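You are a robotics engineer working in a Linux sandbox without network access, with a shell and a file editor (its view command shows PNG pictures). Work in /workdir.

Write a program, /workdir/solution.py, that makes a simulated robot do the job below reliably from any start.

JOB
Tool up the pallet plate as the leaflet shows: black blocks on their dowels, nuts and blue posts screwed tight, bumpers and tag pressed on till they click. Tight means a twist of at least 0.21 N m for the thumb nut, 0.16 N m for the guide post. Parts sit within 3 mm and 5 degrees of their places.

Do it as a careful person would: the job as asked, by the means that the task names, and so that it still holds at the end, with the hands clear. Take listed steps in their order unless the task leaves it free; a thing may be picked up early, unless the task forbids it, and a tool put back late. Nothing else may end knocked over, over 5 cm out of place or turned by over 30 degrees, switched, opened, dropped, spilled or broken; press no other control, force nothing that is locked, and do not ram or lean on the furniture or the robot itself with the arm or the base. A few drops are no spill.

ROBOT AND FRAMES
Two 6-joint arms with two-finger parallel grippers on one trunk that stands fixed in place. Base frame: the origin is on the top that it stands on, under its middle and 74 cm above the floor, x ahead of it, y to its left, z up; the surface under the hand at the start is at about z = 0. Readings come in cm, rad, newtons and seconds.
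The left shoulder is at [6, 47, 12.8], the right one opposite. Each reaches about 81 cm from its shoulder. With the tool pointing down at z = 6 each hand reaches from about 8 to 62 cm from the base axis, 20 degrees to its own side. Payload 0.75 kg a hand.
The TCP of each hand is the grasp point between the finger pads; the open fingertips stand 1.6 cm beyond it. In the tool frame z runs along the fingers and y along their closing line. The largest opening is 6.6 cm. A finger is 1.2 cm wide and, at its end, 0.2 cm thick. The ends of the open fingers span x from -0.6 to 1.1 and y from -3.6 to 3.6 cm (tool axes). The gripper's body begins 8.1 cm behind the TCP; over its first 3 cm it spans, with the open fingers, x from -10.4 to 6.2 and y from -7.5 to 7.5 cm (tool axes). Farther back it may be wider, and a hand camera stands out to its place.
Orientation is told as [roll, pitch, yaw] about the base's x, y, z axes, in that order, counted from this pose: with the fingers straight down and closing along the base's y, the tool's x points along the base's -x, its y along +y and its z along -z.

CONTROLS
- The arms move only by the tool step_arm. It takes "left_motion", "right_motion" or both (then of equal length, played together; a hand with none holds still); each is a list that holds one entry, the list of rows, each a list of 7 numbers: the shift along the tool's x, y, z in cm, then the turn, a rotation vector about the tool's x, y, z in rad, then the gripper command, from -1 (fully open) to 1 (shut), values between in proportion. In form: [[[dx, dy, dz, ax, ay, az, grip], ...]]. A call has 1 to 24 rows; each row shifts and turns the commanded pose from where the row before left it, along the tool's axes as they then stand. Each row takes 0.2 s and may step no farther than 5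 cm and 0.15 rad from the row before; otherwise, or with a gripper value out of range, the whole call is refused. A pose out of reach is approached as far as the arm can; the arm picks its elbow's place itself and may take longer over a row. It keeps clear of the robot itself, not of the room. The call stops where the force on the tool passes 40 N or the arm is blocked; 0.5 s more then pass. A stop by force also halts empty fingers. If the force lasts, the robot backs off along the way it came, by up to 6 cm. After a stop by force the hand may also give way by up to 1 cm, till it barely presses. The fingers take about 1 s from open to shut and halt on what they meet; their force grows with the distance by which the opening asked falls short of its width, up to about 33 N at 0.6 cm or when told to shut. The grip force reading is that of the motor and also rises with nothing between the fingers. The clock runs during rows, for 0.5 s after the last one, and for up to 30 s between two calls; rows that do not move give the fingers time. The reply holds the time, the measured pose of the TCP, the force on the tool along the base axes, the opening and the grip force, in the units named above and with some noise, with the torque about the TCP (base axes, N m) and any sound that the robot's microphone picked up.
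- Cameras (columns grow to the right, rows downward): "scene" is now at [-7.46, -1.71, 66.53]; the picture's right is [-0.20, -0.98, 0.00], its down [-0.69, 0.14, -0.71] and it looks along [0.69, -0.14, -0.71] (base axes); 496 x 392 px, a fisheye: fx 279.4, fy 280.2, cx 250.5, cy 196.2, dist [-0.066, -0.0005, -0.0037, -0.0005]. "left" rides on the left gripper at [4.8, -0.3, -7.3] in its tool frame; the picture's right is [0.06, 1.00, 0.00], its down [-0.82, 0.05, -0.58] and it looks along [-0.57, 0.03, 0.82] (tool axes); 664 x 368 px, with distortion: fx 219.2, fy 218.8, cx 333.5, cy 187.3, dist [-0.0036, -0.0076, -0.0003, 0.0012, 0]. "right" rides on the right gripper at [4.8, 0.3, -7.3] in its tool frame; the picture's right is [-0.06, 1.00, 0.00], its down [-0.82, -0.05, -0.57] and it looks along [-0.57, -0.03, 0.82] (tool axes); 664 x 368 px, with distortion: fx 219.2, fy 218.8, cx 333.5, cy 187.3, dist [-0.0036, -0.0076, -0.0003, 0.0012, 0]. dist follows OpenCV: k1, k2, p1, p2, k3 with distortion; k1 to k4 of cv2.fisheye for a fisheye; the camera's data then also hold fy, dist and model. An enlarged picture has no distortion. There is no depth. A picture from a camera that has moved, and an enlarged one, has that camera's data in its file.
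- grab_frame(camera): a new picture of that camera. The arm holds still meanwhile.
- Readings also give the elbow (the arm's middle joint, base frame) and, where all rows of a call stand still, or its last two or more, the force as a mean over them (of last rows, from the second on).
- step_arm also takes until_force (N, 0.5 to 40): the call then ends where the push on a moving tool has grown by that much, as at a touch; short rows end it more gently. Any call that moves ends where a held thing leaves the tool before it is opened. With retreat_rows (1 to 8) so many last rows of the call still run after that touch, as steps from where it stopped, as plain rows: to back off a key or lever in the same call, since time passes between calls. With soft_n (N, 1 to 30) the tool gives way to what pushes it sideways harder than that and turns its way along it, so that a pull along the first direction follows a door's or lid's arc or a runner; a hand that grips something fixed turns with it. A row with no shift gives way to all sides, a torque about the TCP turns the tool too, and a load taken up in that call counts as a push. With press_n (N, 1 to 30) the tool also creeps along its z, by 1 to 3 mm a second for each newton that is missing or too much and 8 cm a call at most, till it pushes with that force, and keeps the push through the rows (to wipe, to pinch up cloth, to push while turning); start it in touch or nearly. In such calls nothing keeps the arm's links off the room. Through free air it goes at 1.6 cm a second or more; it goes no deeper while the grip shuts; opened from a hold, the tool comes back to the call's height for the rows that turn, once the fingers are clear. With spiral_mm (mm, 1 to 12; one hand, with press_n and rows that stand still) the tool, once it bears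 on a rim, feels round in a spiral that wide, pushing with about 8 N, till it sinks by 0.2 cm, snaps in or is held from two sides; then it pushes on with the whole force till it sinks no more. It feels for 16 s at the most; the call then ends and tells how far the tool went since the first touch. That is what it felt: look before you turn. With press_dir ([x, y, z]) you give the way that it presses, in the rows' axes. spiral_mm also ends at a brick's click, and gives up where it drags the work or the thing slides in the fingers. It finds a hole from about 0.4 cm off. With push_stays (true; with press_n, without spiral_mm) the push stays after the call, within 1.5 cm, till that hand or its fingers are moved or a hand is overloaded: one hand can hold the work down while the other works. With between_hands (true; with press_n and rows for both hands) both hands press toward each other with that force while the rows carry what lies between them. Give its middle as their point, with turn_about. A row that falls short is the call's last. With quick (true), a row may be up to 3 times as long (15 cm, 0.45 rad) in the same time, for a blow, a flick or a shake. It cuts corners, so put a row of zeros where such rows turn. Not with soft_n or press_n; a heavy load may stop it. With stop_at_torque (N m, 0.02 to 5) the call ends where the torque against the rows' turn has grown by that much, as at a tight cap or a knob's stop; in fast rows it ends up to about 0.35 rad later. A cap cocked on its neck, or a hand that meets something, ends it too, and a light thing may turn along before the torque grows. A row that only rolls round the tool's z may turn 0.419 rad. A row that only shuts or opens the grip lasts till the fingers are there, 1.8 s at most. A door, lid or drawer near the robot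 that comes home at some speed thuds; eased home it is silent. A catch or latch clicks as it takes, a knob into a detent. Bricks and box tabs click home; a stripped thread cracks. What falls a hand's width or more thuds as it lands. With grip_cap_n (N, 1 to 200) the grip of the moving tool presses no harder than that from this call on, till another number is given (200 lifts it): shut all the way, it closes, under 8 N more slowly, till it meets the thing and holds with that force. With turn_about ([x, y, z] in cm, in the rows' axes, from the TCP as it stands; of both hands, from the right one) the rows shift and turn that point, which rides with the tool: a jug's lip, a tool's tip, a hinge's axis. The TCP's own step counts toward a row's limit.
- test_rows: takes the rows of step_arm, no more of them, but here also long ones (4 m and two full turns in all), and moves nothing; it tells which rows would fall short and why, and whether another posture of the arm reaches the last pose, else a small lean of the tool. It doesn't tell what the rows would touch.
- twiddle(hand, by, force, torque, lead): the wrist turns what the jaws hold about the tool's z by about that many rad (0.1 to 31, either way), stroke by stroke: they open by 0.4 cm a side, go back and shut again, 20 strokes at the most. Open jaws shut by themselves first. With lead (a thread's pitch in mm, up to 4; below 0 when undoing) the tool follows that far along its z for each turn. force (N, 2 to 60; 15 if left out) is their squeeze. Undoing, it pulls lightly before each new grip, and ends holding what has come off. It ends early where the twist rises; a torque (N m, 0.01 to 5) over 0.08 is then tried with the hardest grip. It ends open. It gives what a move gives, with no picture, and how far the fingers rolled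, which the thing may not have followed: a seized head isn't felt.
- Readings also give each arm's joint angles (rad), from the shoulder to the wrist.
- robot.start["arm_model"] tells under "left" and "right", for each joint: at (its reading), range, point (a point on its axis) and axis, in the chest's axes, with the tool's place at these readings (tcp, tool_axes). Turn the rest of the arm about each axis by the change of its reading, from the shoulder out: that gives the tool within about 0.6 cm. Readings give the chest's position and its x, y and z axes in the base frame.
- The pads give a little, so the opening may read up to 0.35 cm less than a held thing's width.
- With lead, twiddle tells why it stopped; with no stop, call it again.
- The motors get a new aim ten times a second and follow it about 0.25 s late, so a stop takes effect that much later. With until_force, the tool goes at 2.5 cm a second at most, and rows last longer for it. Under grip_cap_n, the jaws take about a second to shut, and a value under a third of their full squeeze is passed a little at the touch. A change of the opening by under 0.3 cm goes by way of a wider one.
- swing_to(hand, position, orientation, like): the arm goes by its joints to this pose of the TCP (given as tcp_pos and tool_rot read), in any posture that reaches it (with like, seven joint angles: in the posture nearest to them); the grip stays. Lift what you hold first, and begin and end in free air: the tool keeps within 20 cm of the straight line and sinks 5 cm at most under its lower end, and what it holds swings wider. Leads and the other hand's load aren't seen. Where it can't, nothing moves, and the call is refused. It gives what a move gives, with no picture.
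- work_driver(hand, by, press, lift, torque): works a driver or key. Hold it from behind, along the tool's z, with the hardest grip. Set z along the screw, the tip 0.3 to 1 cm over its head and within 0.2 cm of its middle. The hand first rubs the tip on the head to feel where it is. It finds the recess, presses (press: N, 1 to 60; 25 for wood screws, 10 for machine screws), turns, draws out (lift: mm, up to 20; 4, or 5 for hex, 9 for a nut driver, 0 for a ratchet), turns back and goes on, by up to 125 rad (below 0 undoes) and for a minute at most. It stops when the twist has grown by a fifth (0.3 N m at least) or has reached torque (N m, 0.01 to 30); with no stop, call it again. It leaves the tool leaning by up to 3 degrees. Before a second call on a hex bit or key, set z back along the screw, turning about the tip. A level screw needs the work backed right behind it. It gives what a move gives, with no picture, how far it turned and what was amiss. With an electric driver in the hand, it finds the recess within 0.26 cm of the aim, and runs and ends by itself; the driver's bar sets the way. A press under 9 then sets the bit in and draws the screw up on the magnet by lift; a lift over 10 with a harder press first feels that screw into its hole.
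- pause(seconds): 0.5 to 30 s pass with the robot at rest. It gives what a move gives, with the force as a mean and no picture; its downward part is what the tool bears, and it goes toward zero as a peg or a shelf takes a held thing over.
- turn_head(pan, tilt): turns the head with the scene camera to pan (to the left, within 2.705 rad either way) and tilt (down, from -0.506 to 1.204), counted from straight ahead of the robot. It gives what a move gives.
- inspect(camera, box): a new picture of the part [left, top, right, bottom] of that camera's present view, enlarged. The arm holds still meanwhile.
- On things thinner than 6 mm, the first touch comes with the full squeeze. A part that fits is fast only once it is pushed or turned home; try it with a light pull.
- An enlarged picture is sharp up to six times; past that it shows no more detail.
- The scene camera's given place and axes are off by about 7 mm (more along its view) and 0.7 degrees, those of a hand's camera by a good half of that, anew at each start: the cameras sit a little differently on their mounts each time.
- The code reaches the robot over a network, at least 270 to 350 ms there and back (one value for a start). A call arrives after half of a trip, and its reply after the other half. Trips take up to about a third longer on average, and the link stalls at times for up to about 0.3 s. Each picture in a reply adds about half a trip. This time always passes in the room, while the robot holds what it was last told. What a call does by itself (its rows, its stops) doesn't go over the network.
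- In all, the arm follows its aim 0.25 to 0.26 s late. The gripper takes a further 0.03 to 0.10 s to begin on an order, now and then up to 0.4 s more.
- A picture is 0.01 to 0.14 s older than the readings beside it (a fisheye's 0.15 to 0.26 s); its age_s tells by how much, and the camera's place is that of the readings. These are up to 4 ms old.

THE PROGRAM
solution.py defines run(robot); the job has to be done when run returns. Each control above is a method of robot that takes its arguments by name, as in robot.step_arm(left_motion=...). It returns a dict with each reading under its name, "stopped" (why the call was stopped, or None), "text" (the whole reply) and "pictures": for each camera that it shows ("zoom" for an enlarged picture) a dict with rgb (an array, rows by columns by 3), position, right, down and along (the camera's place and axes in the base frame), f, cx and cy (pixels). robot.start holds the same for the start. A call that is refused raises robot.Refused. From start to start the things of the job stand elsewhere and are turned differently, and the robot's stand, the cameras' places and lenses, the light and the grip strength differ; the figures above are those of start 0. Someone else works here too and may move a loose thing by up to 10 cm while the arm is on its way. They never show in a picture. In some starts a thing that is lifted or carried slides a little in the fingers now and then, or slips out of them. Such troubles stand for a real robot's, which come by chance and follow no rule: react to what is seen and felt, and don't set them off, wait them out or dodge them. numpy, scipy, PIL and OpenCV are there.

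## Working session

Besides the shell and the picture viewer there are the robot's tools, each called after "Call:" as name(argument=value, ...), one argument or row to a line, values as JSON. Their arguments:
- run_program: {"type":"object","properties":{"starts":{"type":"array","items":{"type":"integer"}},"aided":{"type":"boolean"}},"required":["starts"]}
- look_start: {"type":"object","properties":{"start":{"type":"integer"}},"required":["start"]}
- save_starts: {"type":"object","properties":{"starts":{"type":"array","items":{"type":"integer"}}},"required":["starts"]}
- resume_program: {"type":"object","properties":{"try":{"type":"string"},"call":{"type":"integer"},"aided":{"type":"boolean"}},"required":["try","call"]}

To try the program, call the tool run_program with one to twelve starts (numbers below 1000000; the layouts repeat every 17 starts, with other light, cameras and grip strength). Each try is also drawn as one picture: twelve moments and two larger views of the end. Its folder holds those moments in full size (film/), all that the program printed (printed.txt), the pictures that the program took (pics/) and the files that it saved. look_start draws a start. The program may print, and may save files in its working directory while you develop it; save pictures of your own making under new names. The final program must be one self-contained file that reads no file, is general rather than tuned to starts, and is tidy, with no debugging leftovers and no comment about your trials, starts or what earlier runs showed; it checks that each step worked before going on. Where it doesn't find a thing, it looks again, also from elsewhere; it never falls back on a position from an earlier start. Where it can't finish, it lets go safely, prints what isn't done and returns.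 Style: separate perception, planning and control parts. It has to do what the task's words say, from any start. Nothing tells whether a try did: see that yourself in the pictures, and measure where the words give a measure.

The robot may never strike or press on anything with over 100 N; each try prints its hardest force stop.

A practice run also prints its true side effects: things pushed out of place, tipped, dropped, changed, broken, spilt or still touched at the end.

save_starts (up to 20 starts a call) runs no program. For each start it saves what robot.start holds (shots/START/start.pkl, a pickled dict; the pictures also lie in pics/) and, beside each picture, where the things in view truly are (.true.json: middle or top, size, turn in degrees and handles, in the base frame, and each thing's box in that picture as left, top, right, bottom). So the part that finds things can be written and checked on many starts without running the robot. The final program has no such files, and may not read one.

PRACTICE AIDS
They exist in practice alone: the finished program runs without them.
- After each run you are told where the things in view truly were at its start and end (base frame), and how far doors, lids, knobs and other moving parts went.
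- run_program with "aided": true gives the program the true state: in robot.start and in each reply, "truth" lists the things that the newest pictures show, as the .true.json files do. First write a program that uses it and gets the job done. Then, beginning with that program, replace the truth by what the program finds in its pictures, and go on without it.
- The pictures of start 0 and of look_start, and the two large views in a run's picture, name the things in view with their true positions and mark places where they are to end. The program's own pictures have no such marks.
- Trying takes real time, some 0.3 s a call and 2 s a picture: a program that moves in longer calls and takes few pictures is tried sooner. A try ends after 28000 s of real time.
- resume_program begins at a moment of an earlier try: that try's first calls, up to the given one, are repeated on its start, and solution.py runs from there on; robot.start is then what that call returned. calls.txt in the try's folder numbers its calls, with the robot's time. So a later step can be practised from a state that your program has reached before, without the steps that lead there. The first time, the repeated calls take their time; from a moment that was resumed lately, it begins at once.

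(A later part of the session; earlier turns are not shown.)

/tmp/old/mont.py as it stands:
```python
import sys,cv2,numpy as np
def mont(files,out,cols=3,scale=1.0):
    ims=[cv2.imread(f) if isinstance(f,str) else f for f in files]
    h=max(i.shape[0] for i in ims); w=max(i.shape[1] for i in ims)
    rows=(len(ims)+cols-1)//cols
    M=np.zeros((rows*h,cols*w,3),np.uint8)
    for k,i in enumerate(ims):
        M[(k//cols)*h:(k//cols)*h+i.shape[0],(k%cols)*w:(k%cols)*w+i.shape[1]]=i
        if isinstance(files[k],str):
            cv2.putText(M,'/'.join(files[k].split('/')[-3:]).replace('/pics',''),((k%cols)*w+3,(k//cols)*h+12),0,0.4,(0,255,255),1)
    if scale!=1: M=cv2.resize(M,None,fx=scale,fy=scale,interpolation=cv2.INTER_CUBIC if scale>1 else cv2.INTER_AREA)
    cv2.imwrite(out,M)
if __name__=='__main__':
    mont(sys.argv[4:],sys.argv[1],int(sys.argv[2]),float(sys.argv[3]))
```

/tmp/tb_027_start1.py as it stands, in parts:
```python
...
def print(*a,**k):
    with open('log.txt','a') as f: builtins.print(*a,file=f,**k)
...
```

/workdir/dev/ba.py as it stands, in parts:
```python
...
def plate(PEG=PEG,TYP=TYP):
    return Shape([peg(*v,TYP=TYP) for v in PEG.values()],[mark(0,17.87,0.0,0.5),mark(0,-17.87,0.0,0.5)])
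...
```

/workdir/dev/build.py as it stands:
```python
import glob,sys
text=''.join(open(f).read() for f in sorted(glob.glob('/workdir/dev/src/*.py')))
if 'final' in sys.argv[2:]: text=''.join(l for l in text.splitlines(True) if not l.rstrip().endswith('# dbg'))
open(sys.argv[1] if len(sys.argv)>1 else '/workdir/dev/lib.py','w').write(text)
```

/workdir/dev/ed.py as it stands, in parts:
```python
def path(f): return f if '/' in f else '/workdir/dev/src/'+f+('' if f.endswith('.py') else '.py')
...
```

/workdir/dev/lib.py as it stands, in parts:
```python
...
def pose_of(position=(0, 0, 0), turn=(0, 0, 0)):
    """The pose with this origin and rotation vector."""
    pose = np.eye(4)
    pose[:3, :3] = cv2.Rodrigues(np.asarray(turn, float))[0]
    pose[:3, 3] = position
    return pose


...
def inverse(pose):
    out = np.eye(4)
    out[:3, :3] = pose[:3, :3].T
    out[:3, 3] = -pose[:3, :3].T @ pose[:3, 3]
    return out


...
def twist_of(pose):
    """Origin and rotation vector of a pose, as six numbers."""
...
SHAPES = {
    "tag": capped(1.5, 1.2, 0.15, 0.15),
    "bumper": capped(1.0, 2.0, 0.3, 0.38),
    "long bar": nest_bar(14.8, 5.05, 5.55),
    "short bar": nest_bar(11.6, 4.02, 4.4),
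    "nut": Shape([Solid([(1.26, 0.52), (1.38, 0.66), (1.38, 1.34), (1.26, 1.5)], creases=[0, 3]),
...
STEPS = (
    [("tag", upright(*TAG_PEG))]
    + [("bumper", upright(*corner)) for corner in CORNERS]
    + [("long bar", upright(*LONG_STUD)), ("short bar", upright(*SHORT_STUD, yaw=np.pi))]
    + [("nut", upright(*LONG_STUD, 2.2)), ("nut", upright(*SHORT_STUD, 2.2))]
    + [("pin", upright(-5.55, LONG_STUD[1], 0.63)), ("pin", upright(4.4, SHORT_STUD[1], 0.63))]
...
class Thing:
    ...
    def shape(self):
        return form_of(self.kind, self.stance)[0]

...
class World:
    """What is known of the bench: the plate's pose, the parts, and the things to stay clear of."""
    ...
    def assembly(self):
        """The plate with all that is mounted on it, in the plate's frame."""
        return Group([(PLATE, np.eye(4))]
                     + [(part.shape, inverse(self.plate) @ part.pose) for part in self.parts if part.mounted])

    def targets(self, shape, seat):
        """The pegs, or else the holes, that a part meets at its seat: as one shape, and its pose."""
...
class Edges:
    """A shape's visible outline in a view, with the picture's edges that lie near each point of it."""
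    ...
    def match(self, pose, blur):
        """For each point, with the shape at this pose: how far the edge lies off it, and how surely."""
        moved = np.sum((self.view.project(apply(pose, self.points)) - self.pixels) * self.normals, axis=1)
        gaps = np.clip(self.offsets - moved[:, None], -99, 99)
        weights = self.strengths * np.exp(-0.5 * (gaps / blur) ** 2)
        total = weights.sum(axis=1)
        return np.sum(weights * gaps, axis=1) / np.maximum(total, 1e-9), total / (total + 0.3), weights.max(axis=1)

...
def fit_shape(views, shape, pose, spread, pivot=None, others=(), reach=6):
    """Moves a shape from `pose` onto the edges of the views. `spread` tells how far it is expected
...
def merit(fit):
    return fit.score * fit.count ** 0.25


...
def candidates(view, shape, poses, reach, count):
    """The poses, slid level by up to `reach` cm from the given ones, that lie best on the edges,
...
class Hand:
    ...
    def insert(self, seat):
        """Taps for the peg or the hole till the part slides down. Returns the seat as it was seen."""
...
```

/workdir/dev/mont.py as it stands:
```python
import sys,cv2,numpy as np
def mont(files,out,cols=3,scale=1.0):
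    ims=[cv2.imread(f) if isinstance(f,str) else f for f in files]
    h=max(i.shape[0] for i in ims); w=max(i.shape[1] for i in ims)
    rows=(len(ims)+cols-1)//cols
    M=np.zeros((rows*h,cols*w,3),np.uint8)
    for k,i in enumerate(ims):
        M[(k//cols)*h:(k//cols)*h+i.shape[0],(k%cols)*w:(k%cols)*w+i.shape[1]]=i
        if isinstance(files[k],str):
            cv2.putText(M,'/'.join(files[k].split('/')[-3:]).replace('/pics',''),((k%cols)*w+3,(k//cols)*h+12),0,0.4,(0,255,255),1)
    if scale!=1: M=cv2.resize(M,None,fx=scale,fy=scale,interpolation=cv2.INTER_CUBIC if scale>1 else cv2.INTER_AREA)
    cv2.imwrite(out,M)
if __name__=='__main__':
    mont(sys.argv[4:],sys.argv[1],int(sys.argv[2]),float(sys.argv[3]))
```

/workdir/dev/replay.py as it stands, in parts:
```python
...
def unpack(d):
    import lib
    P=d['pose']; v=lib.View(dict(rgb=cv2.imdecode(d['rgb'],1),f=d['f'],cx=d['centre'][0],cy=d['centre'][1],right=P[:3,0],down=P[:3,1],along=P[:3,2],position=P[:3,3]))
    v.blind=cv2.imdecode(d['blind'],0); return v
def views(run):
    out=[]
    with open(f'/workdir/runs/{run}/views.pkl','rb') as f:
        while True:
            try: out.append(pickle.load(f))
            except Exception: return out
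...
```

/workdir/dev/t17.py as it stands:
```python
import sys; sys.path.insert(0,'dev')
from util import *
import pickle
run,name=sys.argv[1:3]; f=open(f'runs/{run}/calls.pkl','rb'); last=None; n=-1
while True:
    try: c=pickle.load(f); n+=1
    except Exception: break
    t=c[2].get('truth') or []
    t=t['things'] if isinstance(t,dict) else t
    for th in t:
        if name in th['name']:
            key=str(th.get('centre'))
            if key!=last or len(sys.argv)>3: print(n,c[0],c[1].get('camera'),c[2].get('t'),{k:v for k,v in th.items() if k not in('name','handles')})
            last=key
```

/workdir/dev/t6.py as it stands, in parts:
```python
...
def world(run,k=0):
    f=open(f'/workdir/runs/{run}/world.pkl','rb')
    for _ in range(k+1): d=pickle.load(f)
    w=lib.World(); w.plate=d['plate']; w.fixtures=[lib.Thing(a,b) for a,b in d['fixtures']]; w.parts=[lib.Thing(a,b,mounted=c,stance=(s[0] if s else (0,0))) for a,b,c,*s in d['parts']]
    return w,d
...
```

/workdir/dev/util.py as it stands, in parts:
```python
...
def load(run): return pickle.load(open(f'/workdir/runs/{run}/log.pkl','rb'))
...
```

```bash
cd /workdir; for s in 7 10 14; do echo "-- $s"; python3 dev/t17.py 030_start$s "guide post" | awk '{k=$0; sub(/^[0-9]+ [a-z_]+ [a-zA-Z]+ [0-9.]+ /,"",k); if(!(k in s)){s[k]=1; print}}' | grep -v "'tilt': [012]," | cut -c1-170 | head -12; done
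```

```text
-- 7
1142 step_arm None 1905.0 {'centre': [37.0, -28.9, 7.8], 'size': [3.0, 3.0, 13.7], 'yaw': -91.0, 'tilt': 13, 'foot_top_z': [0.7, 14.9]}
1142 step_arm None 1905.0 {'centre': [34.7, -8.2, 8.2], 'size': [3.0, 3.0, 13.7], 'yaw': -118.0, 'tilt': 8, 'foot_top_z': [1.1, 15.2]}
1143 inspect right None {'centre': [37.0, -28.9, 7.8], 'size': [3.0, 3.0, 13.7], 'yaw': -91.0, 'tilt': 13, 'foot_top_z': [0.7, 14.9]}
1143 inspect right None {'centre': [34.7, -8.2, 8.2], 'size': [3.0, 3.0, 13.7], 'yaw': -118.0, 'tilt': 8, 'foot_top_z': [1.1, 15.2]}
1145 step_arm None 1909.3 {'centre': [34.5, -7.9, 10.9], 'size': [3.0, 3.0, 13.7], 'yaw': -119.0, 'tilt': 4, 'foot_top_z': [4.0, 17.9]}
1146 step_arm None 1916.7 {'centre': [4.7, -20.9, 11.1], 'size': [3.0, 3.0, 13.7], 'yaw': -43.0, 'tilt': 4, 'foot_top_z': [4.2, 18.1]}
1147 inspect right None {'centre': [37.0, -28.9, 7.8], 'size': [3.0, 3.0, 13.7], 'yaw': -91.0, 'tilt': 13, 'foot_top_z': [0.7, 14.9]}
1147 inspect right None {'centre': [4.7, -20.9, 11.1], 'size': [3.0, 3.0, 13.7], 'yaw': -43.0, 'tilt': 4, 'foot_top_z': [4.2, 18.1]}
1148 step_arm None 1919.5 {'centre': [4.7, -20.9, 10.7], 'size': [3.0, 3.0, 13.7], 'yaw': -43.0, 'tilt': 3, 'foot_top_z': [3.8, 17.7]}
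1149 step_arm None 1920.5 {'centre': [4.7, -20.9, 10.3], 'size': [3.0, 3.0, 13.7], 'yaw': -43.0, 'tilt': 4, 'foot_top_z': [3.4, 17.3]}
1150 step_arm None 1921.6 {'centre': [4.7, -21.0, 10.0], 'size': [3.0, 3.0, 13.7], 'yaw': -43.0, 'tilt': 4, 'foot_top_z': [3.1, 17.0]}
1151 step_arm None 1922.6 {'centre': [4.6, -20.9, 9.7], 'size': [3.0, 3.0, 13.7], 'yaw': -43.0, 'tilt': 4, 'foot_top_z': [2.7, 16.6]}
-- 10
920 step_arm None 1716.6 {'centre': [37.1, -29.1, 7.8], 'size': [3.0, 3.0, 13.7], 'yaw': -90.0, 'tilt': 12, 'foot_top_z': [0.7, 14.9]}
920 step_arm None 1716.6 {'centre': [34.7, -7.7, 9.3], 'size': [3.0, 3.0, 13.7], 'yaw': -117.0, 'tilt': 8, 'foot_top_z': [2.3, 16.3]}
921 inspect right None {'centre': [37.1, -29.1, 7.8], 'size': [3.0, 3.0, 13.7], 'yaw': -90.0, 'tilt': 12, 'foot_top_z': [0.7, 14.9]}
921 inspect right None {'centre': [34.7, -7.7, 9.3], 'size': [3.0, 3.0, 13.7], 'yaw': -117.0, 'tilt': 8, 'foot_top_z': [2.2, 16.3]}
922 step_arm None 1719.1 {'centre': [34.7, -7.7, 9.3], 'size': [3.0, 3.0, 13.7], 'yaw': -117.0, 'tilt': 8, 'foot_top_z': [2.2, 16.3]}
923 inspect right None {'centre': [37.1, -29.1, 7.8], 'size': [3.0, 3.0, 13.7], 'yaw': -90.0, 'tilt': 12, 'foot_top_z': [0.7, 14.9]}
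923 inspect right None {'centre': [34.7, -7.7, 9.3], 'size': [3.0, 3.0, 13.7], 'yaw': -117.0, 'tilt': 8, 'foot_top_z': [2.2, 16.3]}
924 inspect right None {'centre': [37.1, -29.1, 7.8], 'size': [3.0, 3.0, 13.7], 'yaw': -90.0, 'tilt': 12, 'foot_top_z': [0.7, 14.9]}
924 inspect right None {'centre': [34.7, -7.7, 9.3], 'size': [3.0, 3.0, 13.7], 'yaw': -117.0, 'tilt': 8, 'foot_top_z': [2.2, 16.3]}
929 inspect right None {'centre': [37.1, -29.1, 7.8], 'size': [3.0, 3.0, 13.7], 'yaw': -90.0, 'tilt': 12, 'foot_top_z': [0.7, 14.9]}
933 inspect right None {'centre': [37.1, -29.1, 7.8], 'size': [3.0, 3.0, 13.7], 'yaw': -90.0, 'tilt': 12, 'foot_top_z': [0.7, 14.9]}
953 inspect right None {'centre': [37.1, -29.1, 7.8], 'size': [3.0, 3.0, 13.7], 'yaw': -90.0, 'tilt': 12, 'foot_top_z': [0.7, 14.9]}
-- 14
741 step_arm None 1295.4 {'centre': [36.0, -23.7, 4.0], 'size': [3.0, 3.0, 13.7], 'yaw': -136.0, 'tilt': 75, 'foot_top_z': [0.3, 7.6]}
741 step_arm None 1295.4 {'centre': [34.6, -8.3, 8.2], 'size': [3.0, 3.0, 13.7], 'yaw': -117.0, 'tilt': 9, 'foot_top_z': [1.1, 15.3]}
742 inspect right None {'centre': [36.0, -23.7, 4.0], 'size': [3.0, 3.0, 13.7], 'yaw': -136.0, 'tilt': 75, 'foot_top_z': [0.3, 7.6]}
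742 inspect right None {'centre': [34.6, -8.3, 8.2], 'size': [3.0, 3.0, 13.7], 'yaw': -117.0, 'tilt': 9, 'foot_top_z': [1.1, 15.3]}
743 step_arm None 1298.3 {'centre': [34.6, -8.3, 8.2], 'size': [3.0, 3.0, 13.7], 'yaw': -117.0, 'tilt': 9, 'foot_top_z': [1.1, 15.2]}
744 inspect right None {'centre': [36.0, -23.7, 4.0], 'size': [3.0, 3.0, 13.7], 'yaw': -136.0, 'tilt': 75, 'foot_top_z': [0.3, 7.6]}
744 inspect right None {'centre': [34.6, -8.3, 8.2], 'size': [3.0, 3.0, 13.7], 'yaw': -117.0, 'tilt': 9, 'foot_top_z': [1.1, 15.2]}
745 inspect right None {'centre': [36.0, -23.7, 4.0], 'size': [3.0, 3.0, 13.7], 'yaw': -136.0, 'tilt': 75, 'foot_top_z': [0.3, 7.6]}
745 inspect right None {'centre': [34.6, -8.3, 8.2], 'size': [3.0, 3.0, 13.7], 'yaw': -117.0, 'tilt': 9, 'foot_top_z': [1.1, 15.2]}
746 step_arm None 1303.1 {'centre': [34.1, -9.1, 8.1], 'size': [3.0, 3.0, 13.7], 'yaw': -124.0, 'tilt': 4, 'foot_top_z': [1.2, 15.1]}
747 swing_to None 1304.1 {'centre': [34.0, -9.2, 8.1], 'size': [3.0, 3.0, 13.7], 'yaw': -124.0, 'tilt': 4, 'foot_top_z': [1.2, 15.1]}
749 step_arm None 1306.8 {'centre': [34.2, -9.0, 8.1], 'size': [3.0, 3.0, 13.7], 'yaw': -123.0, 'tilt': 4, 'foot_top_z': [1.2, 15.1]}Traceback (most recent call last):
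  File "/workdir/dev/t17.py", line 13, in <module>
    if key!=last or len(sys.argv)>3: print(n,c[0],c[1].get('camera'),c[2].get('t'),{k:v for k,v in th.items() if k not in('name','handles')})
                                     ~~~~~^^^^^^^^^^^^^^^^^^^^^^^^^^^^^^^^^^^^^^^^^^^^^^^^^^^^^^^^^^^^^^^^^^^^^^^^^^^^^^^^^^^^^^^^^^^^^^^^^^^
BrokenPipeError: [Errno 32] Broken pipe
Traceback (most recent call last):
  File "/workdir/dev/t17.py", line 13, in <module>
    if key!=last or len(sys.argv)>3: print(n,c[0],c[1].get('camera'),c[2].get('t'),{k:v for k,v in th.items() if k not in('name','handles')})
                                     ~~~~~^^^^^^^^^^^^^^^^^^^^^^^^^^^^^^^^^^^^^^^^^^^^^^^^^^^^^^^^^^^^^^^^^^^^^^^^^^^^^^^^^^^^^^^^^^^^^^^^^^^
BrokenPipeError: [Errno 32] Broken pipe
Traceback (most recent call last):
  File "/workdir/dev/t17.py", line 13, in <module>
    if key!=last or len(sys.argv)>3: print(n,c[0],c[1].get('camera'),c[2].get('t'),{k:v for k,v in th.items() if k not in('name','handles')})
                                     ~~~~~^^^^^^^^^^^^^^^^^^^^^^^^^^^^^^^^^^^^^^^^^^^^^^^^^^^^^^^^^^^^^^^^^^^^^^^^^^^^^^^^^^^^^^^^^^^^^^^^^^^
BrokenPipeError: [Errno 32] Broken pipe
```

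```bash
cd /workdir; awk '/^== tall/{c=1} /^== post/{c=0} c==1' runs/030_start7/log.txt | grep "  tap\|sink" | cut -c1-170 | sed -n 2,44p | awk '/sink/{t=$NF; next} {print t, $0}'; python3 dev/t17.py 030_start7 "tall rest" 2>/dev/null | grep inspect | grep "\[2[89]\|\[30" | cut -c1-140 | head -30; echo; awk '/^== low/{c++} c==1' runs/030_start10/log.txt | grep -v "sink\|stroke\|#.*plate\|#.*target" | cut -c1-150 | head -40
```

```text
1583.0    tap 0 aim [0. 0.] 0.0 touch [ 0.4 -0.3] at [ 0.  -0.5 12.4]
1592.8    tap 1 aim [-0.2  0.2] 0.0 touch [-0.7  0.1] at [-1.8  0.2 12.1]
1601.8    tap 2 aim [0.2 0.8] 0.0 touch [ 0.2 -0.1] at [-0.5  0.3 12.1]
1610.5    tap 3 aim [0.2 1. ] 0.018 touch [0.5 0.5] at [ 0.6  1.  12.3]
1630.2    tap 4 aim [-0.5 -1. ] 0.018 touch [-0.2 -0.5] at [-1.6 -0.4 10.7]
1640.1    tap 5 aim [-0.5  1. ] 0.018 touch [-1.   0.1] at [-2.3  1.5 11.2]
1649.0    tap 6 aim [-0.2  1.2] -0.018 touch [-0.1  2.3] at [-0.   2.3 11.3]
1658.8    tap 7 aim [ 1. -1.] -0.018 touch [ 1.7 -1. ] at [ 2.  -1.  11.4]
1678.2    tap 8 aim [-0.2  1.2] -0.018 touch [-0.3  0.8] at [-1.3  1.1 11.2]
1688.3    tap 9 aim [-0.2 -1.5] 0 touch [-1.1 -0.8] at [-0.9 -0.7 11.3]
1698.1    tap 10 aim [ 0.2 -1.5] 0 touch [-0.1 -1. ] at [ 1.1 -0.6 10.6]
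1707.8    tap 11 aim [1.5 0.5] 0 touch [2.2 0.4] at [ 0.5  1.  11.4]
1725.8    tap 12 aim [1.  1.2] 0.035 touch [-0.2  1.6] at [-0.1  1.8 11.2]
1734.5    tap 13 aim [1.2 1. ] 0.035 touch [1.8 1.5] at [ 1.5  1.2 11.6]
1743.1    tap 14 aim [ 0.5 -1.8] 0.035 touch [-0.1 -2.2] at [ 1.1 -2.7 10.3]
1751.9    tap 15 aim [-1.8  1. ] -0.035 touch [-2.7  2. ] at [-2.8  1.7 10.6]
1769.8    tap 16 aim [1.2 0. ] -0.035 touch [1.1 0. ] at [ 0.9 -0.3 11.8]
1778.7    tap 17 aim [-1.8  0.8] -0.035 touch [-1.8  0.2] at [-1.9  0.2 11.8]
1788.4    tap 18 aim [ 1.  -1.5] 0 touch [ 1.7 -0.6] at [ 1.7 -0.6 11.8]
1797.2    tap 19 aim [-1.5  1.5] 0 touch [-1.9  2. ] at [-1.9  2.1 11.8]
957 inspect right None {'centre': [29.6, -17.3, 7.0], 'size': [7.2, 3.6, 9.6], 'yaw': -179.0, 'tilt': 1, 'foot_top_z': [2.2, 11.8]}

== low block [ 37.499 -15.289   1.2  ] t 1200.4
   fetch low block [((0, 0), array([ 29.7, -35.9,   0. ])), ((0, 0), array([  6.8, -21.3,   0. ]))] 1.73 1.73
     track low block 0.91 [-0.4  0.8]
  #132 measure low block score 0.87 n 238 moved [-0.1  0.2 -1. ] [ 0.1 -0.   0.1]
   [662 test_rows t=None]  every row is in reach
   plan right low block [  6.4 -20.5  -0.1] 1.73 1.73 [0.2 0.  2.4 0.  0.  0. ] barred 0
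STAGED low block 1.44 1
  #133 measure low block score 0.75 n 278 moved [-0.1 -0.5  0.5] [-0.2  0.   0.2]
  #134 held low block score 0.61 n 252 moved [-0.2 -0.1  0. ] [-0.2 -0.3 -1.1]
     grasp [0.146 0.011 3.85 ] [0.4 0.7] 2.32
  #135 held low block score 0.69 n 243 moved [ -0.   -0.1 -14.8] [-0.9  0.   0.1]
     grasp [0.139 0.008 3.885] [-0.5  0.7] 2.32
A setback: it has slipped in the fingers.
  #136 held low block score 0.48 n 260 moved [-0.1  0.4  5.4] [ 1.6  0.6 -0.2]
     grasp [0.087 0.015 4.116] [1.2 0.1] 2.32
  #137 examine low block score 0.74 n 252 moved [-0.1 -0.1 -0.3] [ 0.1 -0.1 -0.6]
  #138 examine low block score 0.71 n 252 moved [-0.   0.  -0.1] [0.1 0.  0. ]
  #139 examine low block score 0.83 n 274 moved [-0.  0.  0.] [ 0.2 -0.1 -0. ]
   examined low block [((0, 0), np.float64(1.6), 364, np.float64(0.63)), ((0, 0), np.float64(-1.6), 361, np.float64(0.61)), ((0, 0), np.float64(1.6), 
   fetch low block [((0, 0), array([ 29.7, -35.9,   0. ])), ((0, 0), array([13. , -0. , -0.1]))] 1.35 1.35
     track low block 0.83 [-0.1  0.2]
  #141 measure low block score 0.81 n 252 moved [-0.1 -0.4  0.7] [-0.  -0.  -0.2]
   [704 test_rows t=None]  every row is in reach
   plan right low block [12.9  0.1 -0.1] 1.35 1.21 [0.2 0.  2.4 0.  0.  0. ] barred 0
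  #142 measure low block score 0.78 n 294 moved [-0.4 -0.8  0.8] [ 0.2 -0.   0.1]
  #143 held low block score 0.62 n 246 moved [-0.4 -0.2  0.6] [-0.1 -0.1 -0.6]
     grasp [0.199 0.043 2.284] [-0.3  0.4] 2.28
  #144 held low block score 0.63 n 241 moved [ 0. -0.  0.] [-0.  -0.1 -0.1]
     grasp [0.202 0.04  2.28 ] [-0.3  0.5] 2.28
  #147 held low block score 0.69 n 245 moved [-0.   0.  -0.1] [ 0.4  0.2 -0.1]
     grasp [0.201 0.043 2.294] [0.1 0.4] 2.28
   tap 0 aim [0. 0.] 0.0 touch [-1.3  1.9] at [-1.3  1.9 -3.2]
  #148 seated score 0.84 n 282 moved [-1.3  1.3 -4.5] [-0.   0.1 -0.4]
  #149 seated score 0.77 n 260 moved [-1.9  2.  -5.2] [ 0.9  0.2 -0.7]
A setback: it is not seen in its place.
   fetch low block [((0, 0), array([ 37.4, -15.3,   1.2]))] 1.24 1.24
     track low block 0.85 [0.2 0.1]
  #151 measure low block score 0.91 n 278 moved [-0.  -0.2 -1. ] [ 0.1 -0.4 -0.4]
   [742 test_rows t=None]  every row is in reach
   plan right low block [ 37.5 -15.3   1.1] 1.24 1.32 [-0.   -0.2   2.4   0.    0.   -1.57] barred 0
```

```bash
cd /workdir; awk '/^== low/{c++} c==1' runs/030_start10/log.txt | sed -n '/#144/,$p' | cut -c1-170 | head -48; python3 - <<'E'
import re,glob,numpy as np,collections
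Z=[];S=[]
for f in sorted(glob.glob('runs/0[23][01379]_*/log.txt')):
    if '020_' in f: continue
    k=None
    for l in open(f):
        if l.startswith('== '): k=l[3:l.index('[')].strip()
        m=re.match(r' +#(\d+) plate score ([\d.]+) n (\d+) moved \[(.*?)\] \[(.*?)\]',l)
        if m: Z.append((float(m[4].split()[2]),float(m[2]),int(m[3]),k,f.split('/')[1],m[1]))
        m=re.match(r' +#(\d+) seated score ([\d.]+) n (\d+) moved \[(.*?)\] \[(.*?)\]',l)
        if m: S.append((np.linalg.norm([float(x) for x in m[4].split()]).round(1),float(m[2]),m[4],k,f.split('/')[1],m[1]))
Z.sort(); print(len(Z),np.percentile([z[0] for z in Z],[0.5,5,50,95,99.5])); print(*Z[:4],*Z[-5:],sep='\n')
S.sort(); print(len(S)); print(*S[-8:],sep='\n')
E
```

```text
  #144 held low block score 0.63 n 241 moved [ 0. -0.  0.] [-0.  -0.1 -0.1]
     grasp [0.202 0.04  2.28 ] [-0.3  0.5] 2.28
  #145 plate score 0.32 n 341 moved [-0.1 -1.9  3.2] [-0.5 -0.6  0. ]
  #146 target score 0.34 n 197 moved [ 0.1 -0.   0.2] [-0.  0.  0.]
      sink [-0.9  0.6 12.8] [-1.1  0.6 10.4] [-0.7  1.6  7.1] [-1.2  2.   3.2] [-1.3  1.9 -0.1] F 3.8 t 1352.1
  #147 held low block score 0.69 n 245 moved [-0.   0.  -0.1] [ 0.4  0.2 -0.1]
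     grasp [0.201 0.043 2.294] [0.1 0.4] 2.28
   tap 0 aim [0. 0.] 0.0 touch [-1.3  1.9] at [-1.3  1.9 -3.2]
  #148 seated score 0.84 n 282 moved [-1.3  1.3 -4.5] [-0.   0.1 -0.4]
  #149 seated score 0.77 n 260 moved [-1.9  2.  -5.2] [ 0.9  0.2 -0.7]
A setback: it is not seen in its place.
   fetch low block [((0, 0), array([ 37.4, -15.3,   1.2]))] 1.24 1.24
     track low block 0.85 [0.2 0.1]
  #151 measure low block score 0.91 n 278 moved [-0.  -0.2 -1. ] [ 0.1 -0.4 -0.4]
   [742 test_rows t=None]  every row is in reach
   plan right low block [ 37.5 -15.3   1.1] 1.24 1.32 [-0.   -0.2   2.4   0.    0.   -1.57] barred 0
  #152 measure low block score 0.85 n 344 moved [-0.8 -0.5  0.4] [-0.1 -0.3  0. ]
      sink [-1.  -0.8  7.4] [0.1 0.2 5.2] [0.2 0.4 2.3] [ 0.2  0.4 -0.5] F 3.0 t 1401.3
  #153 held low block score 0.70 n 236 moved [-0.2  0.5 -0.3] [0.4 0.2 0.2]
     grasp [0.2   0.049 2.213] [-0.2 -0.4] 4.78
   [754 step_arm t=1408.5]  stopped in row 3: the held thing left the tool; RESET
A setback: the arm was stopped in row 3 (right hand): the held thing left the tool; the commanded pose is now the measured one.
  #154 examine low block score 0.87 n 252 moved [ 0.   0.  -0.1] [-0.  -0.1  0. ]
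  #155 examine low block score 0.80 n 274 moved [-0. -0. -0.] [ 0.1  0.  -0. ]
  #156 examine low block score 0.87 n 270 moved [-0.  0. -0.] [ 0. -0.  0.]
   examined low block [((0, 0), np.float64(-1.6), 435, np.float64(0.68)), ((0, 0), np.float64(1.6), 435, np.float64(0.68)), ((0, 0), np.float64(-1.6), 435, np.float64(0.6
   fetch low block [((0, 0), array([ 39.3, -15.1,   1. ]))] 0.61 0.61
     track low block 0.89 [ 0.  -0.2]
  #158 measure low block score 0.90 n 278 moved [-0.4  0.1  0.8] [-0.  -0.3  0. ]
   [770 test_rows t=None]  every row is in reach
   plan right low block [ 39.3 -15.2   1.1] 0.61 0.69 [0.   0.2  3.   0.   0.   1.57] barred 0
  #159 measure low block score 0.79 n 344 moved [0.5 0.5 0.3] [-0.  -0.2  0.1]
      sink [-1.  -0.3  7.6] [ 0.7 -0.6  5.2] [ 0.5 -0.6  3.2] [-1.1 -0.1 -1. ] F 3.1 t 1471.6
  #160 held low block score 0.71 n 256 moved [ 0.3  0.6 -0.2] [0.5 0.2 0.1]
     grasp [0.144 0.057 2.904] [-0.1 -0.4] 4.75
  #161 held low block score 0.72 n 255 moved [0.  0.  0.1] [ 0.1 -0.2  0. ]
     grasp [0.142 0.059 2.895] [ 0.2 -0.5] 4.75
  #162 plate score 0.53 n 373 moved [-0.9 -0.   0.3] [-0.  -0.2  0. ]
  #163 target score 0.52 n 184 moved [ 0.1  0.  -0.2] [-0.  0.  0.]
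      sink [-0.4  0.2 12.4] [-0.2  0.4  9.9] [0.4 0.4 7.2] [0.6 0.6 3.7] [0.3 0.5 2.1] F 9.1 t 1493.2
  #164 held low block score 0.80 n 254 moved [-0.1  0.1  0.3] [-0.2 -0.5 -0.1]
     grasp [0.156 0.066 2.86 ] [ 0.7 -0.3] 4.75
   tap 0 aim [0. 0.] 0.0 touch [0.3 0.5] at [ 0.2  0.6 -0.6]
  #165 seated score 0.89 n 278 moved [ 0.3  0.1 -1.6] [-0.  -0.1 -0.4]
748 [-1.4265 -0.7     0.2     1.5     2.353 ]
(-2.8, 0.59, 261, 'long bar', '027_start0', '99')
(-2.2, 0.21, 255, 'low block', '030_start2', '134')
(-1.9, 0.32, 136, 'bumper', '021_start12', '26')
(-1.5, 0.6, 140, 'tall block', '029_start21', '140')
(2.3, 0.41, 193, 'bumper', '023_start45', '23')
(2.5, 0.28, 275, 'low block', '030_start7', '196')
(2.5, 0.35, 136, 'bumper', '023_start35', '28')
(3.2, 0.32, 341, 'low block', '030_start10', '145')
(3.6, 0.3, 295, 'low block', '027_start16', '158')
356
(np.float64(2.9), 0.64, '2.1 0.2 2. ', 'tall block', '021_start10', '149')
(np.float64(2.9), 0.86, ' 0.4 -1.4 -2.5', 'post', '023_start39', '155')
(np.float64(3.0), 0.6, '-3.   0.3 -0.3', 'pin', '021_start9', '120')
(np.float64(3.2), 0.77, '2.3 2.1 0.5', 'low block', '030_start2', '137')
(np.float64(3.2), 0.87, '-0.2  1.2 -3. ', 'low block', '021_start1', '134')
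(np.float64(3.4), 0.84, '-0.1 -1.  -3.3', 'low block', '030_start7', '199')
(np.float64(4.9), 0.84, '-1.3  1.3 -4.5', 'low block', '030_start10', '148')
(np.float64(5.9), 0.77, '-1.9  2.  -5.2', 'low block', '030_start10', '149')
```

```bash
cd /workdir; python3 dev/mont.py view/a.png 2 1 runs/030_start10/fit145.jpg runs/030_start10/fit146.jpg runs/030_start7/fit196.jpg runs/030_start2/fit134.jpg runs/027_start16/fit158.jpg runs/023_start35/fit028.jpg; python3 - <<'E'
import re,glob,numpy as np,collections
Z=collections.defaultdict(list)
for f in sorted(glob.glob('runs/0[23][01379]_*/log.txt')):
    if '020_' in f: continue
    k=None;p=None;t=None
    for l in open(f):
        if l.startswith('== '): k=l[3:l.index('[')].strip()
        m=re.match(r' +#(\d+) plate score ([\d.]+) n (\d+) moved \[(.*?)\] \[(.*?)\]',l)
        if m: p=(float(m[2]),np.array([float(x) for x in m[4].split()]))
        m=re.match(r' +#(\d+) target score ([\d.]+) n (\d+) moved \[(.*?)\] \[(.*?)\]',l)
        if m: t=float(m[2])
        m=re.match(r' +tap 0 .* at \[(.*)\]',l)
        if m: Z[k].append((p[0],t,*p[1],float(m[1].split()[2])))
for k,v in Z.items():
    v=np.array(v); print(k,len(v),'plate',np.percentile(v[:,0],[0,5,25,50]).round(2),'target',np.percentile(v[:,1],[0,5,25,50]).round(2),'sd moved',v[:,2:5].std(0).round(1),'n<0.4',(v[:,0]<0.4).sum())
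    for r in v[v[:,0]<0.38]: print('     ',r)
E
```

```text
tag 51 plate [0.34 0.64 0.69 0.72] target [0.23 0.28 0.36 0.5 ] sd moved [0.5 0.8 0.6] n<0.4 2
      [ 0.34  0.34  0.3  -1.2   0.5   7.4 ]
      [ 0.34  0.31  0.5   1.    0.3  -0.2 ]
bumper 198 plate [0.2  0.32 0.48 0.64] target [0.19 0.32 0.52 0.68] sd moved [1.1 0.7 0.8] n<0.4 31
      [ 0.32  0.45 -3.3   0.4   1.8  10.  ]
      [ 0.23  0.26 -1.   -0.6   1.7  -1.3 ]
      [ 0.32  0.34 -0.3   0.2  -1.9   1.2 ]
      [0.32 0.46 0.2  0.4  0.1  2.7 ]
      [ 0.33  0.81  0.9  -0.    1.9   0.2 ]
      [ 0.29  0.28 -0.3   0.2   1.3  -0.7 ]
      [ 0.26  0.5   0.2   0.   -0.7   0.8 ]
      [ 0.35  0.73 -0.4  -0.6   0.5   0.5 ]
      [ 0.35  0.4  -0.4   0.3   2.5  -0.2 ]
      [ 0.37  0.41  2.9  -0.5   1.6  -0.2 ]
      [ 0.34  0.45 -3.5   0.1   1.4  -1.2 ]
      [ 0.23  0.61 -0.4  -0.2   0.4  -0.  ]
      [ 0.34  0.32 -0.8  -1.    0.9  -0.5 ]
      [ 0.27  0.22 -0.8  -0.2  -1.1   1.5 ]
      [ 0.32  0.21  0.5   0.    0.7  -1.  ]
      [ 0.37  0.28 -1.8   0.7   1.8  11.2 ]
      [ 0.29  0.33 -0.5  -0.   -0.4  12.8 ]
      [ 0.29  0.31  1.2   1.8   1.5  11.3 ]
      [ 0.2  0.5 -0.4  1.   1.  -1.1]
      [ 0.29  0.45 -0.6  -0.1   0.5  -0.  ]
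      [ 0.32  0.48 -2.7   2.2   1.2  -1.6 ]
      [ 0.36  0.57  2.2  -1.3  -0.1   0.8 ]
      [ 0.37  0.32 -0.2   0.2   1.6  11.2 ]
      [ 0.35  0.4  -0.7   0.9   0.1  12.8 ]
      [ 0.31  0.19 -2.4   2.    1.4  -1.9 ]
      [ 0.36  0.62  1.8  -1.8   0.5   1.5 ]
      [ 0.34  0.58  0.5  -0.1   0.8  -0.1 ]
long bar 48 plate [0.52 0.53 0.58 0.64] target [0.46 0.49 0.57 0.64] sd moved [1.  0.9 0.6] n<0.4 0
short bar 48 plate [0.53 0.56 0.59 0.62] target [0.48 0.49 0.53 0.56] sd moved [0.6 0.6 0.5] n<0.4 0
nut 94 plate [0.5  0.56 0.59 0.64] target [0.51 0.54 0.58 0.6 ] sd moved [0.4 0.5 0.4] n<0.4 0
pin 88 plate [0.52 0.54 0.6  0.64] target [0.4  0.51 0.65 0.69] sd moved [0.6 0.7 0.5] n<0.4 0
low block 85 plate [0.21 0.24 0.54 0.63] target [0.2  0.26 0.54 0.66] sd moved [0.7 0.7 0.7] n<0.4 15
      [ 0.28  0.45 -1.4  -2.    1.3   8.2 ]
      [ 0.31  0.55 -1.2  -1.5   0.2  -0.9 ]
      [ 0.22  0.25 -0.1   0.5  -0.3  -0.2 ]
      [ 0.23  0.65 -1.5  -1.2  -0.1  -0.2 ]
      [ 0.24  0.61  0.1  -0.5   1.   -1.5 ]
      [ 0.22  0.26 -0.3   0.2   0.2  -1.4 ]
      [ 0.31  0.46 -0.7  -0.1  -1.2   1.1 ]
      [ 0.3   0.28 -0.2  -2.9   3.6   5.8 ]
      [ 0.37  0.59 -0.7  -1.2   1.3  -1.5 ]
      [ 0.26  0.49  0.4  -0.5   1.6  -1.2 ]
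      [ 0.28  0.53 -1.2  -1.    1.1  -1.  ]
      [0.3  0.66 0.3  0.5  0.7  0.  ]
      [ 0.32  0.34 -0.1  -1.9   3.2  -3.2 ]
      [ 0.21  0.2  -2.4  -2.2  -2.2   2.1 ]
      [ 0.28  0.36 -0.8   0.7   2.5  -3.  ]
tall block 39 plate [0.6  0.62 0.68 0.7 ] target [0.63 0.65 0.69 0.75] sd moved [0.4 0.4 0.5] n<0.4 0
post 77 plate [0.54 0.57 0.62 0.64] target [0.   0.45 0.52 0.57] sd moved [0.4 0.4 0.3] n<0.4 0
```

View /workdir/view/a.png

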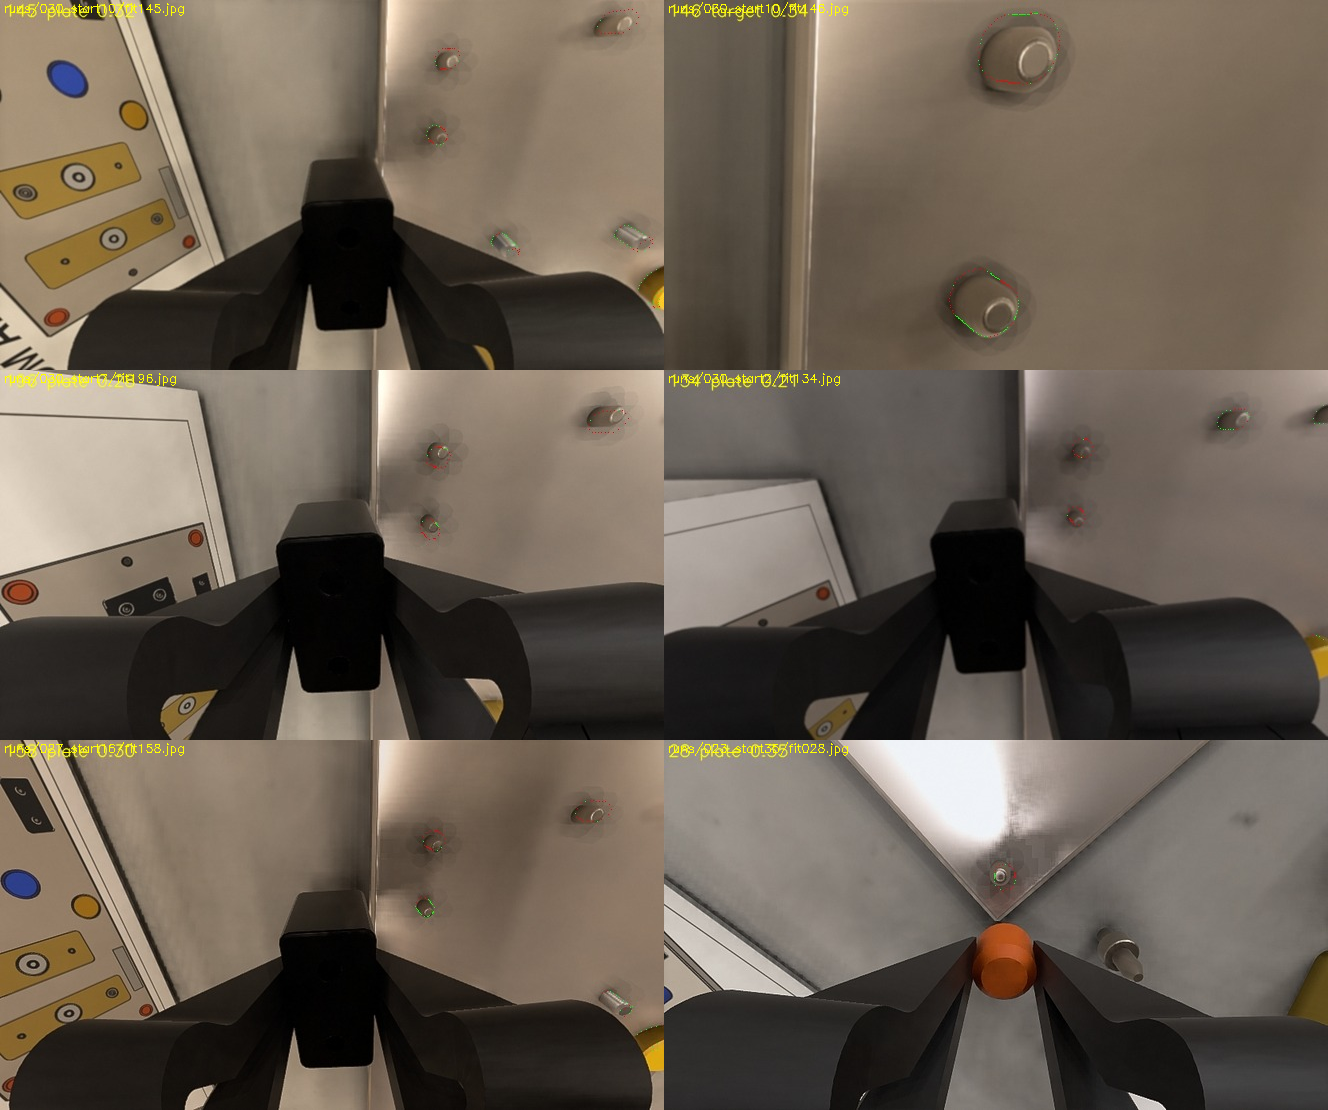

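```bash
cd /workdir; sed -n 1,58p dev/src/20_shapes.py; cat dev/t6.py | head -30
```

```text
# ======================================================================================
# The things of the job. A part's origin is the middle of its foot; the plate's is the middle of
# its top face, with its label toward -x.
# ======================================================================================

def box(length, width, height, rounding, **more):
    return Solid([(rounding, 0), (rounding, height)], (length / 2 - rounding, width / 2 - rounding), **more)


def capped(radius, height, bevel_width, bevel_height):
    profile = [(radius, 0), (radius, height - bevel_height), (radius - bevel_width, height)]
    return Shape([Solid(profile, creases=[1, 2])], underneath=[mark(0, 0, 0, 0.42)])


def peg(x, y, radius, height, tip, taper):
    return Solid([(radius, 0), (radius, height - taper), (tip, height)], at=(x, y))


def stud(x, y, height):
    return Solid([(0.4, 0), (0.4, height - 0.08), (0.32, height)], at=(x, y), creases=[2])


def two_holes(x, z, radius):
    return [mark(x, 0, z, radius), mark(-x, 0, z, radius)]


def nest_bar(length, dowel_hole, pin_hole):
    holes = [mark(0, 0, 2.2, 0.46), mark(dowel_hole, 0, 2.2, 0.33), mark(-pin_hole, 0, 2.2, 0.43)]
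    return Shape([box(length, 4.4, 2.2, 0.5, creases=[1])], holes)


PLATE_TOP, HOLDER_TOP = 1.2, 0.8
CORNERS = [(x, y) for y in (17.51, -17.51) for x in (8.45, -8.45)]
TAG_PEG = (-7.945, 0.26)
LONG_STUD, SHORT_STUD = (0, 12.27), (0, 4.8)
POST_STUDS = [(3.32, -3.56), (-3.32, -3.56)]
LOW_BLOCKS = [(7.636, -10.595), (-7.636, -10.595)]
TALL_BLOCK = (0, -12.6)

PLATE = Shape(
    [peg(x, y, 0.4, 1.18, 0.28, 0.34) for x, y in CORNERS]
    + [peg(*TAG_PEG, 0.4, 0.69, 0.28, 0.29), stud(*LONG_STUD, 3.46), stud(*SHORT_STUD, 3.46)]
    + [peg(5.05, 12.27, 0.305, 1.39, 0.2, 0.25), peg(-4.02, 4.8, 0.305, 1.39, 0.2, 0.25)]
    + [stud(x, y, 1.35) for x, y in POST_STUDS]
    + [peg(x, y + side * 1.305, 0.305, 1.02, 0.2, 0.24) for x, y in LOW_BLOCKS for side in (1, -1)]
    + [peg(side * 1.91, TALL_BLOCK[1], 0.305, 1.02, 0.2, 0.24) for side in (1, -1)],
    [mark(0, 17.35, 0.05, 0.51), mark(0, -17.35, 0.05, 0.51), mark(-8.965, 10.035, 0.01, 0.02, (0.695, 3.515))])

# The leaflet's sheet in the frame of its stand, and the frames that are printed on it.
SHEET = pose_of((0, 0, 0.7), (0, -np.pi / 3, 0)) @ pose_of((14.85, 0, 0))
LEAFLET_PANELS = [(-1.25, 0, (4.3, 20.1)), (3.1, 0, (8.65, 10.05)), (-10.3, -9.9, (3.4, 6.4))]

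SHAPES = {
    "tag": capped(1.5, 1.2, 0.15, 0.15),
    "bumper": capped(1.0, 2.0, 0.3, 0.38),
    "long bar": nest_bar(14.8, 5.05, 5.55),
import sys; sys.path.insert(0,'dev')
from replay import *
import lib
def world(run,k=0):
    f=open(f'/workdir/runs/{run}/world.pkl','rb')
    for _ in range(k+1): d=pickle.load(f)
    w=lib.World(); w.plate=d['plate']; w.fixtures=[lib.Thing(a,b) for a,b in d['fixtures']]; w.parts=[lib.Thing(a,b,mounted=c,stance=(s[0] if s else (0,0))) for a,b,c,*s in d['parts']]
    return w,d
if __name__=='__main__':
    V=views('021_start7'); w,_=world('021_start7'); w.parts=[]
    v=unpack(V[4])
    o=lib.overlay_standing
    def oo(view,world,ev,kind,pixel):
        r=o(view,world,ev,kind,pixel); print(kind,pixel,round(r[0],2),r[1][:2,3]); return r
    lib.overlay_standing=oo
    print([(p.kind,p.place) for p in lib.find_parts(v,w)])
```

```bash
cd /workdir; python3 dev/build.py; cat > dev/t24.py <<'E'
# collects the first seat sighting of each step, with what find_seat was given and what the taps then showed
import sys; sys.path.insert(0,'dev')
from t10 import *
import lib,glob,re
def cases(run):
    ws=[]; f=open(f'/workdir/runs/{run}/world.pkl','rb')
    while True:
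        try: ws.append(pickle.load(f))
        except Exception: break
    V=views(run); log=open(f'runs/{run}/log.txt').read(); out=[]
    for k,part in enumerate(log.split('\n== ')[1:]):
        m=re.search(r'#(\d+) plate score',part)
        if not m: continue
        n=int(m[1])-1
        if V[n]['name']!='plate': continue
        cand=[d for d in ws if sum(p[2] for p in d['parts'])==k]
        if not cand: continue
        d=cand[0]; w=lib.World(); w.plate=d['plate']; w.fixtures=[lib.Thing(a,b) for a,b in d['fixtures']]; w.parts=[lib.Thing(a,b,mounted=c,stance=(s[0] if s else (0,0))) for a,b,c,*s in d['parts']]
        kind,place=STEPS[k]; seat=w.plate@place; held=V[n-1]['fit']
        w.parts=[p for p in w.parts if p.mounted or p.kind!=kind]
        rest=part[m.end():]; rest=re.split(r'#\d+ plate score|A setback',rest)[0]
        taps=[np.array([float(x) for x in t.split()]) for t in re.findall(r'tap \d+ .* at \[(.*)\]',rest)]
        out.append(dict(run=run,k=k,kind=kind,seat=seat,world=w,held=held,wide=V[n],close=V[n+1],taps=taps))
    return out
if __name__=='__main__':
  for run in ('030_start10','030_start7','030_start2','027_start16'):
    for c in cases(run):
        if c['wide']['score']>0.36: continue
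        w,seat=c['world'],c['seat']; wide,close=unpack(c['wide']),unpack(c['close']); targets,pose=w.targets(SHAPES[c['kind']],seat); held=(SHAPES[c['kind']],c['held'])
        print(run,c['kind'],c['wide']['score'],c['taps'][-1])
        for sc,guess in [(0,pose)]+candidates(close,targets,[pose],0.6,2):
            fit=fit_shape([wide,close],w.assembly(),guess@inverse(pose)@w.plate,np.r_[0.2,0.2,0.12,[0.005]*3],pose_of(seat[:3,3]),[held],wide.focal/50)
            mv=lambda P:(10*(P@inverse(w.plate)@seat-seat)[:3,3]).round(1)
            print('   guess',round(sc,2),mv(guess@inverse(pose)@w.plate),'->',mv(fit.pose),round(fit.score,2),fit.count,round(merit(fit),2),[round(e.match(fit.pose,0.8)[2].mean(),2) for e in fit.edges])
E
python3 dev/t24.py
```

```text
030_start10 low block 0.31580770121638263 [-1.3  1.9 -3.2]
   guess 0 [-0.  0.  0.] -> [ 0.5 -0.5  2.2] 0.27 340 1.17 [np.float64(0.35), np.float64(0.21)]
   guess 0.41 [-1.3 -1.8  0. ] -> [-0.1 -1.9  3.2] 0.32 341 1.36 [np.float64(0.32), np.float64(0.31)]
   guess 0.18 [-5.   1.6  0. ] -> [-4.   1.5  1.1] 0.11 331 0.48 [np.float64(0.17), np.float64(0.07)]
030_start7 low block 0.2764770984963053 [-0.6 -0.7 -3. ]
   guess 0 [0. 0. 0.] -> [-0.2  0.4 -0.3] 0.23 275 0.96 [np.float64(0.13), np.float64(0.28)]
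   guess 0.4 [-1.5 -2.3  0. ] -> [-0.9 -2.6  1.8] 0.18 277 0.72 [np.float64(0.15), np.float64(0.19)]
   guess 0.18 [-2.   1.9  0. ] -> [-0.8  0.7  2.5] 0.28 275 1.13 [np.float64(0.15), np.float64(0.33)]
030_start2 low block 0.20718889730131537 [0.8 2.  2.1]
   guess 0 [ 0. -0.  0.] -> [0.  0.5 0.4] 0.18 264 0.74 [np.float64(0.09), np.float64(0.22)]
   guess 0.36 [-1.6 -2.2 -0. ] -> [-2.4 -2.2 -2.2] 0.21 255 0.83 [np.float64(0.22), np.float64(0.2)]
   guess 0.17 [-2.9  2.8  0. ] -> [-2.8  3.  -0.2] 0.06 252 0.24 [np.float64(0.09), np.float64(0.05)]
027_start16 low block 0.2992111160911513 [1.1 0.9 6. ]
   guess 0 [0. 0. 0.] -> [-0.1 -0.4  0.9] 0.25 295 1.03 [np.float64(0.33), np.float64(0.21)]
   guess 0.45 [-1.5 -2.   0. ] -> [-0.2 -2.9  3.6] 0.3 295 1.24 [np.float64(0.36), np.float64(0.27)]
   guess 0.16 [ 1.8 -5.3  0. ] -> [ 1.8 -4.5  1.4] 0.13 301 0.53 [np.float64(0.22), np.float64(0.08)]
```

```bash
cd /workdir; cat > /tmp/t.py <<'E'
import sys; sys.path.insert(0,'dev')
from t24 import *
ims=[]
for run in ('030_start10','030_start7'):
    for c in cases(run):
        if c['wide']['score']>0.36: continue
        w,seat=c['world'],c['seat']; wide,close=unpack(c['wide']),unpack(c['close']); targets,pose=w.targets(SHAPES[c['kind']],seat); held=(SHAPES[c['kind']],c['held'])
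        g=candidates(close,targets,[pose],0.6,2)[0][1]
        print(wide.focal,close.focal,(wide.eye-seat[:3,3]).round(1),(close.eye-wide.eye).round(3), twist_of(inverse(wide.pose)@close.pose))
        for v,sl in ((wide,np.s_[0:330,340:664]),(close,np.s_[0:368,200:524])):
            img=cv2.resize(np.ascontiguousarray(v.rgb[:,:,::-1]),None,fx=2,fy=2,interpolation=cv2.INTER_CUBIC); e=Edges(v,w.assembly(),g@inverse(pose)@w.plate,[held],2)
            for x,y in np.round(e.pixels*2+0.5).astype(int): img[y,x]=(0,255,0)
            im=img[sl[0].start*2:sl[0].stop*2,sl[1].start*2:sl[1].stop*2]; ims.append(cv2.copyMakeBorder(im,0,736-im.shape[0],0,0,0))
cv2.imwrite('view/a.png',np.vstack([np.hstack(ims[:2]),np.hstack(ims[2:4])]))
E
python3 /tmp/t.py
```

```text
288.3 958.4 [ 4.2 -1.9 13.4] [0. 0. 0.] [0. 0. 0. 0. 0. 0.]
288.3 963.4 [ 3.6 -2.4 13. ] [0. 0. 0.] [0. 0. 0. 0. 0. 0.]
```

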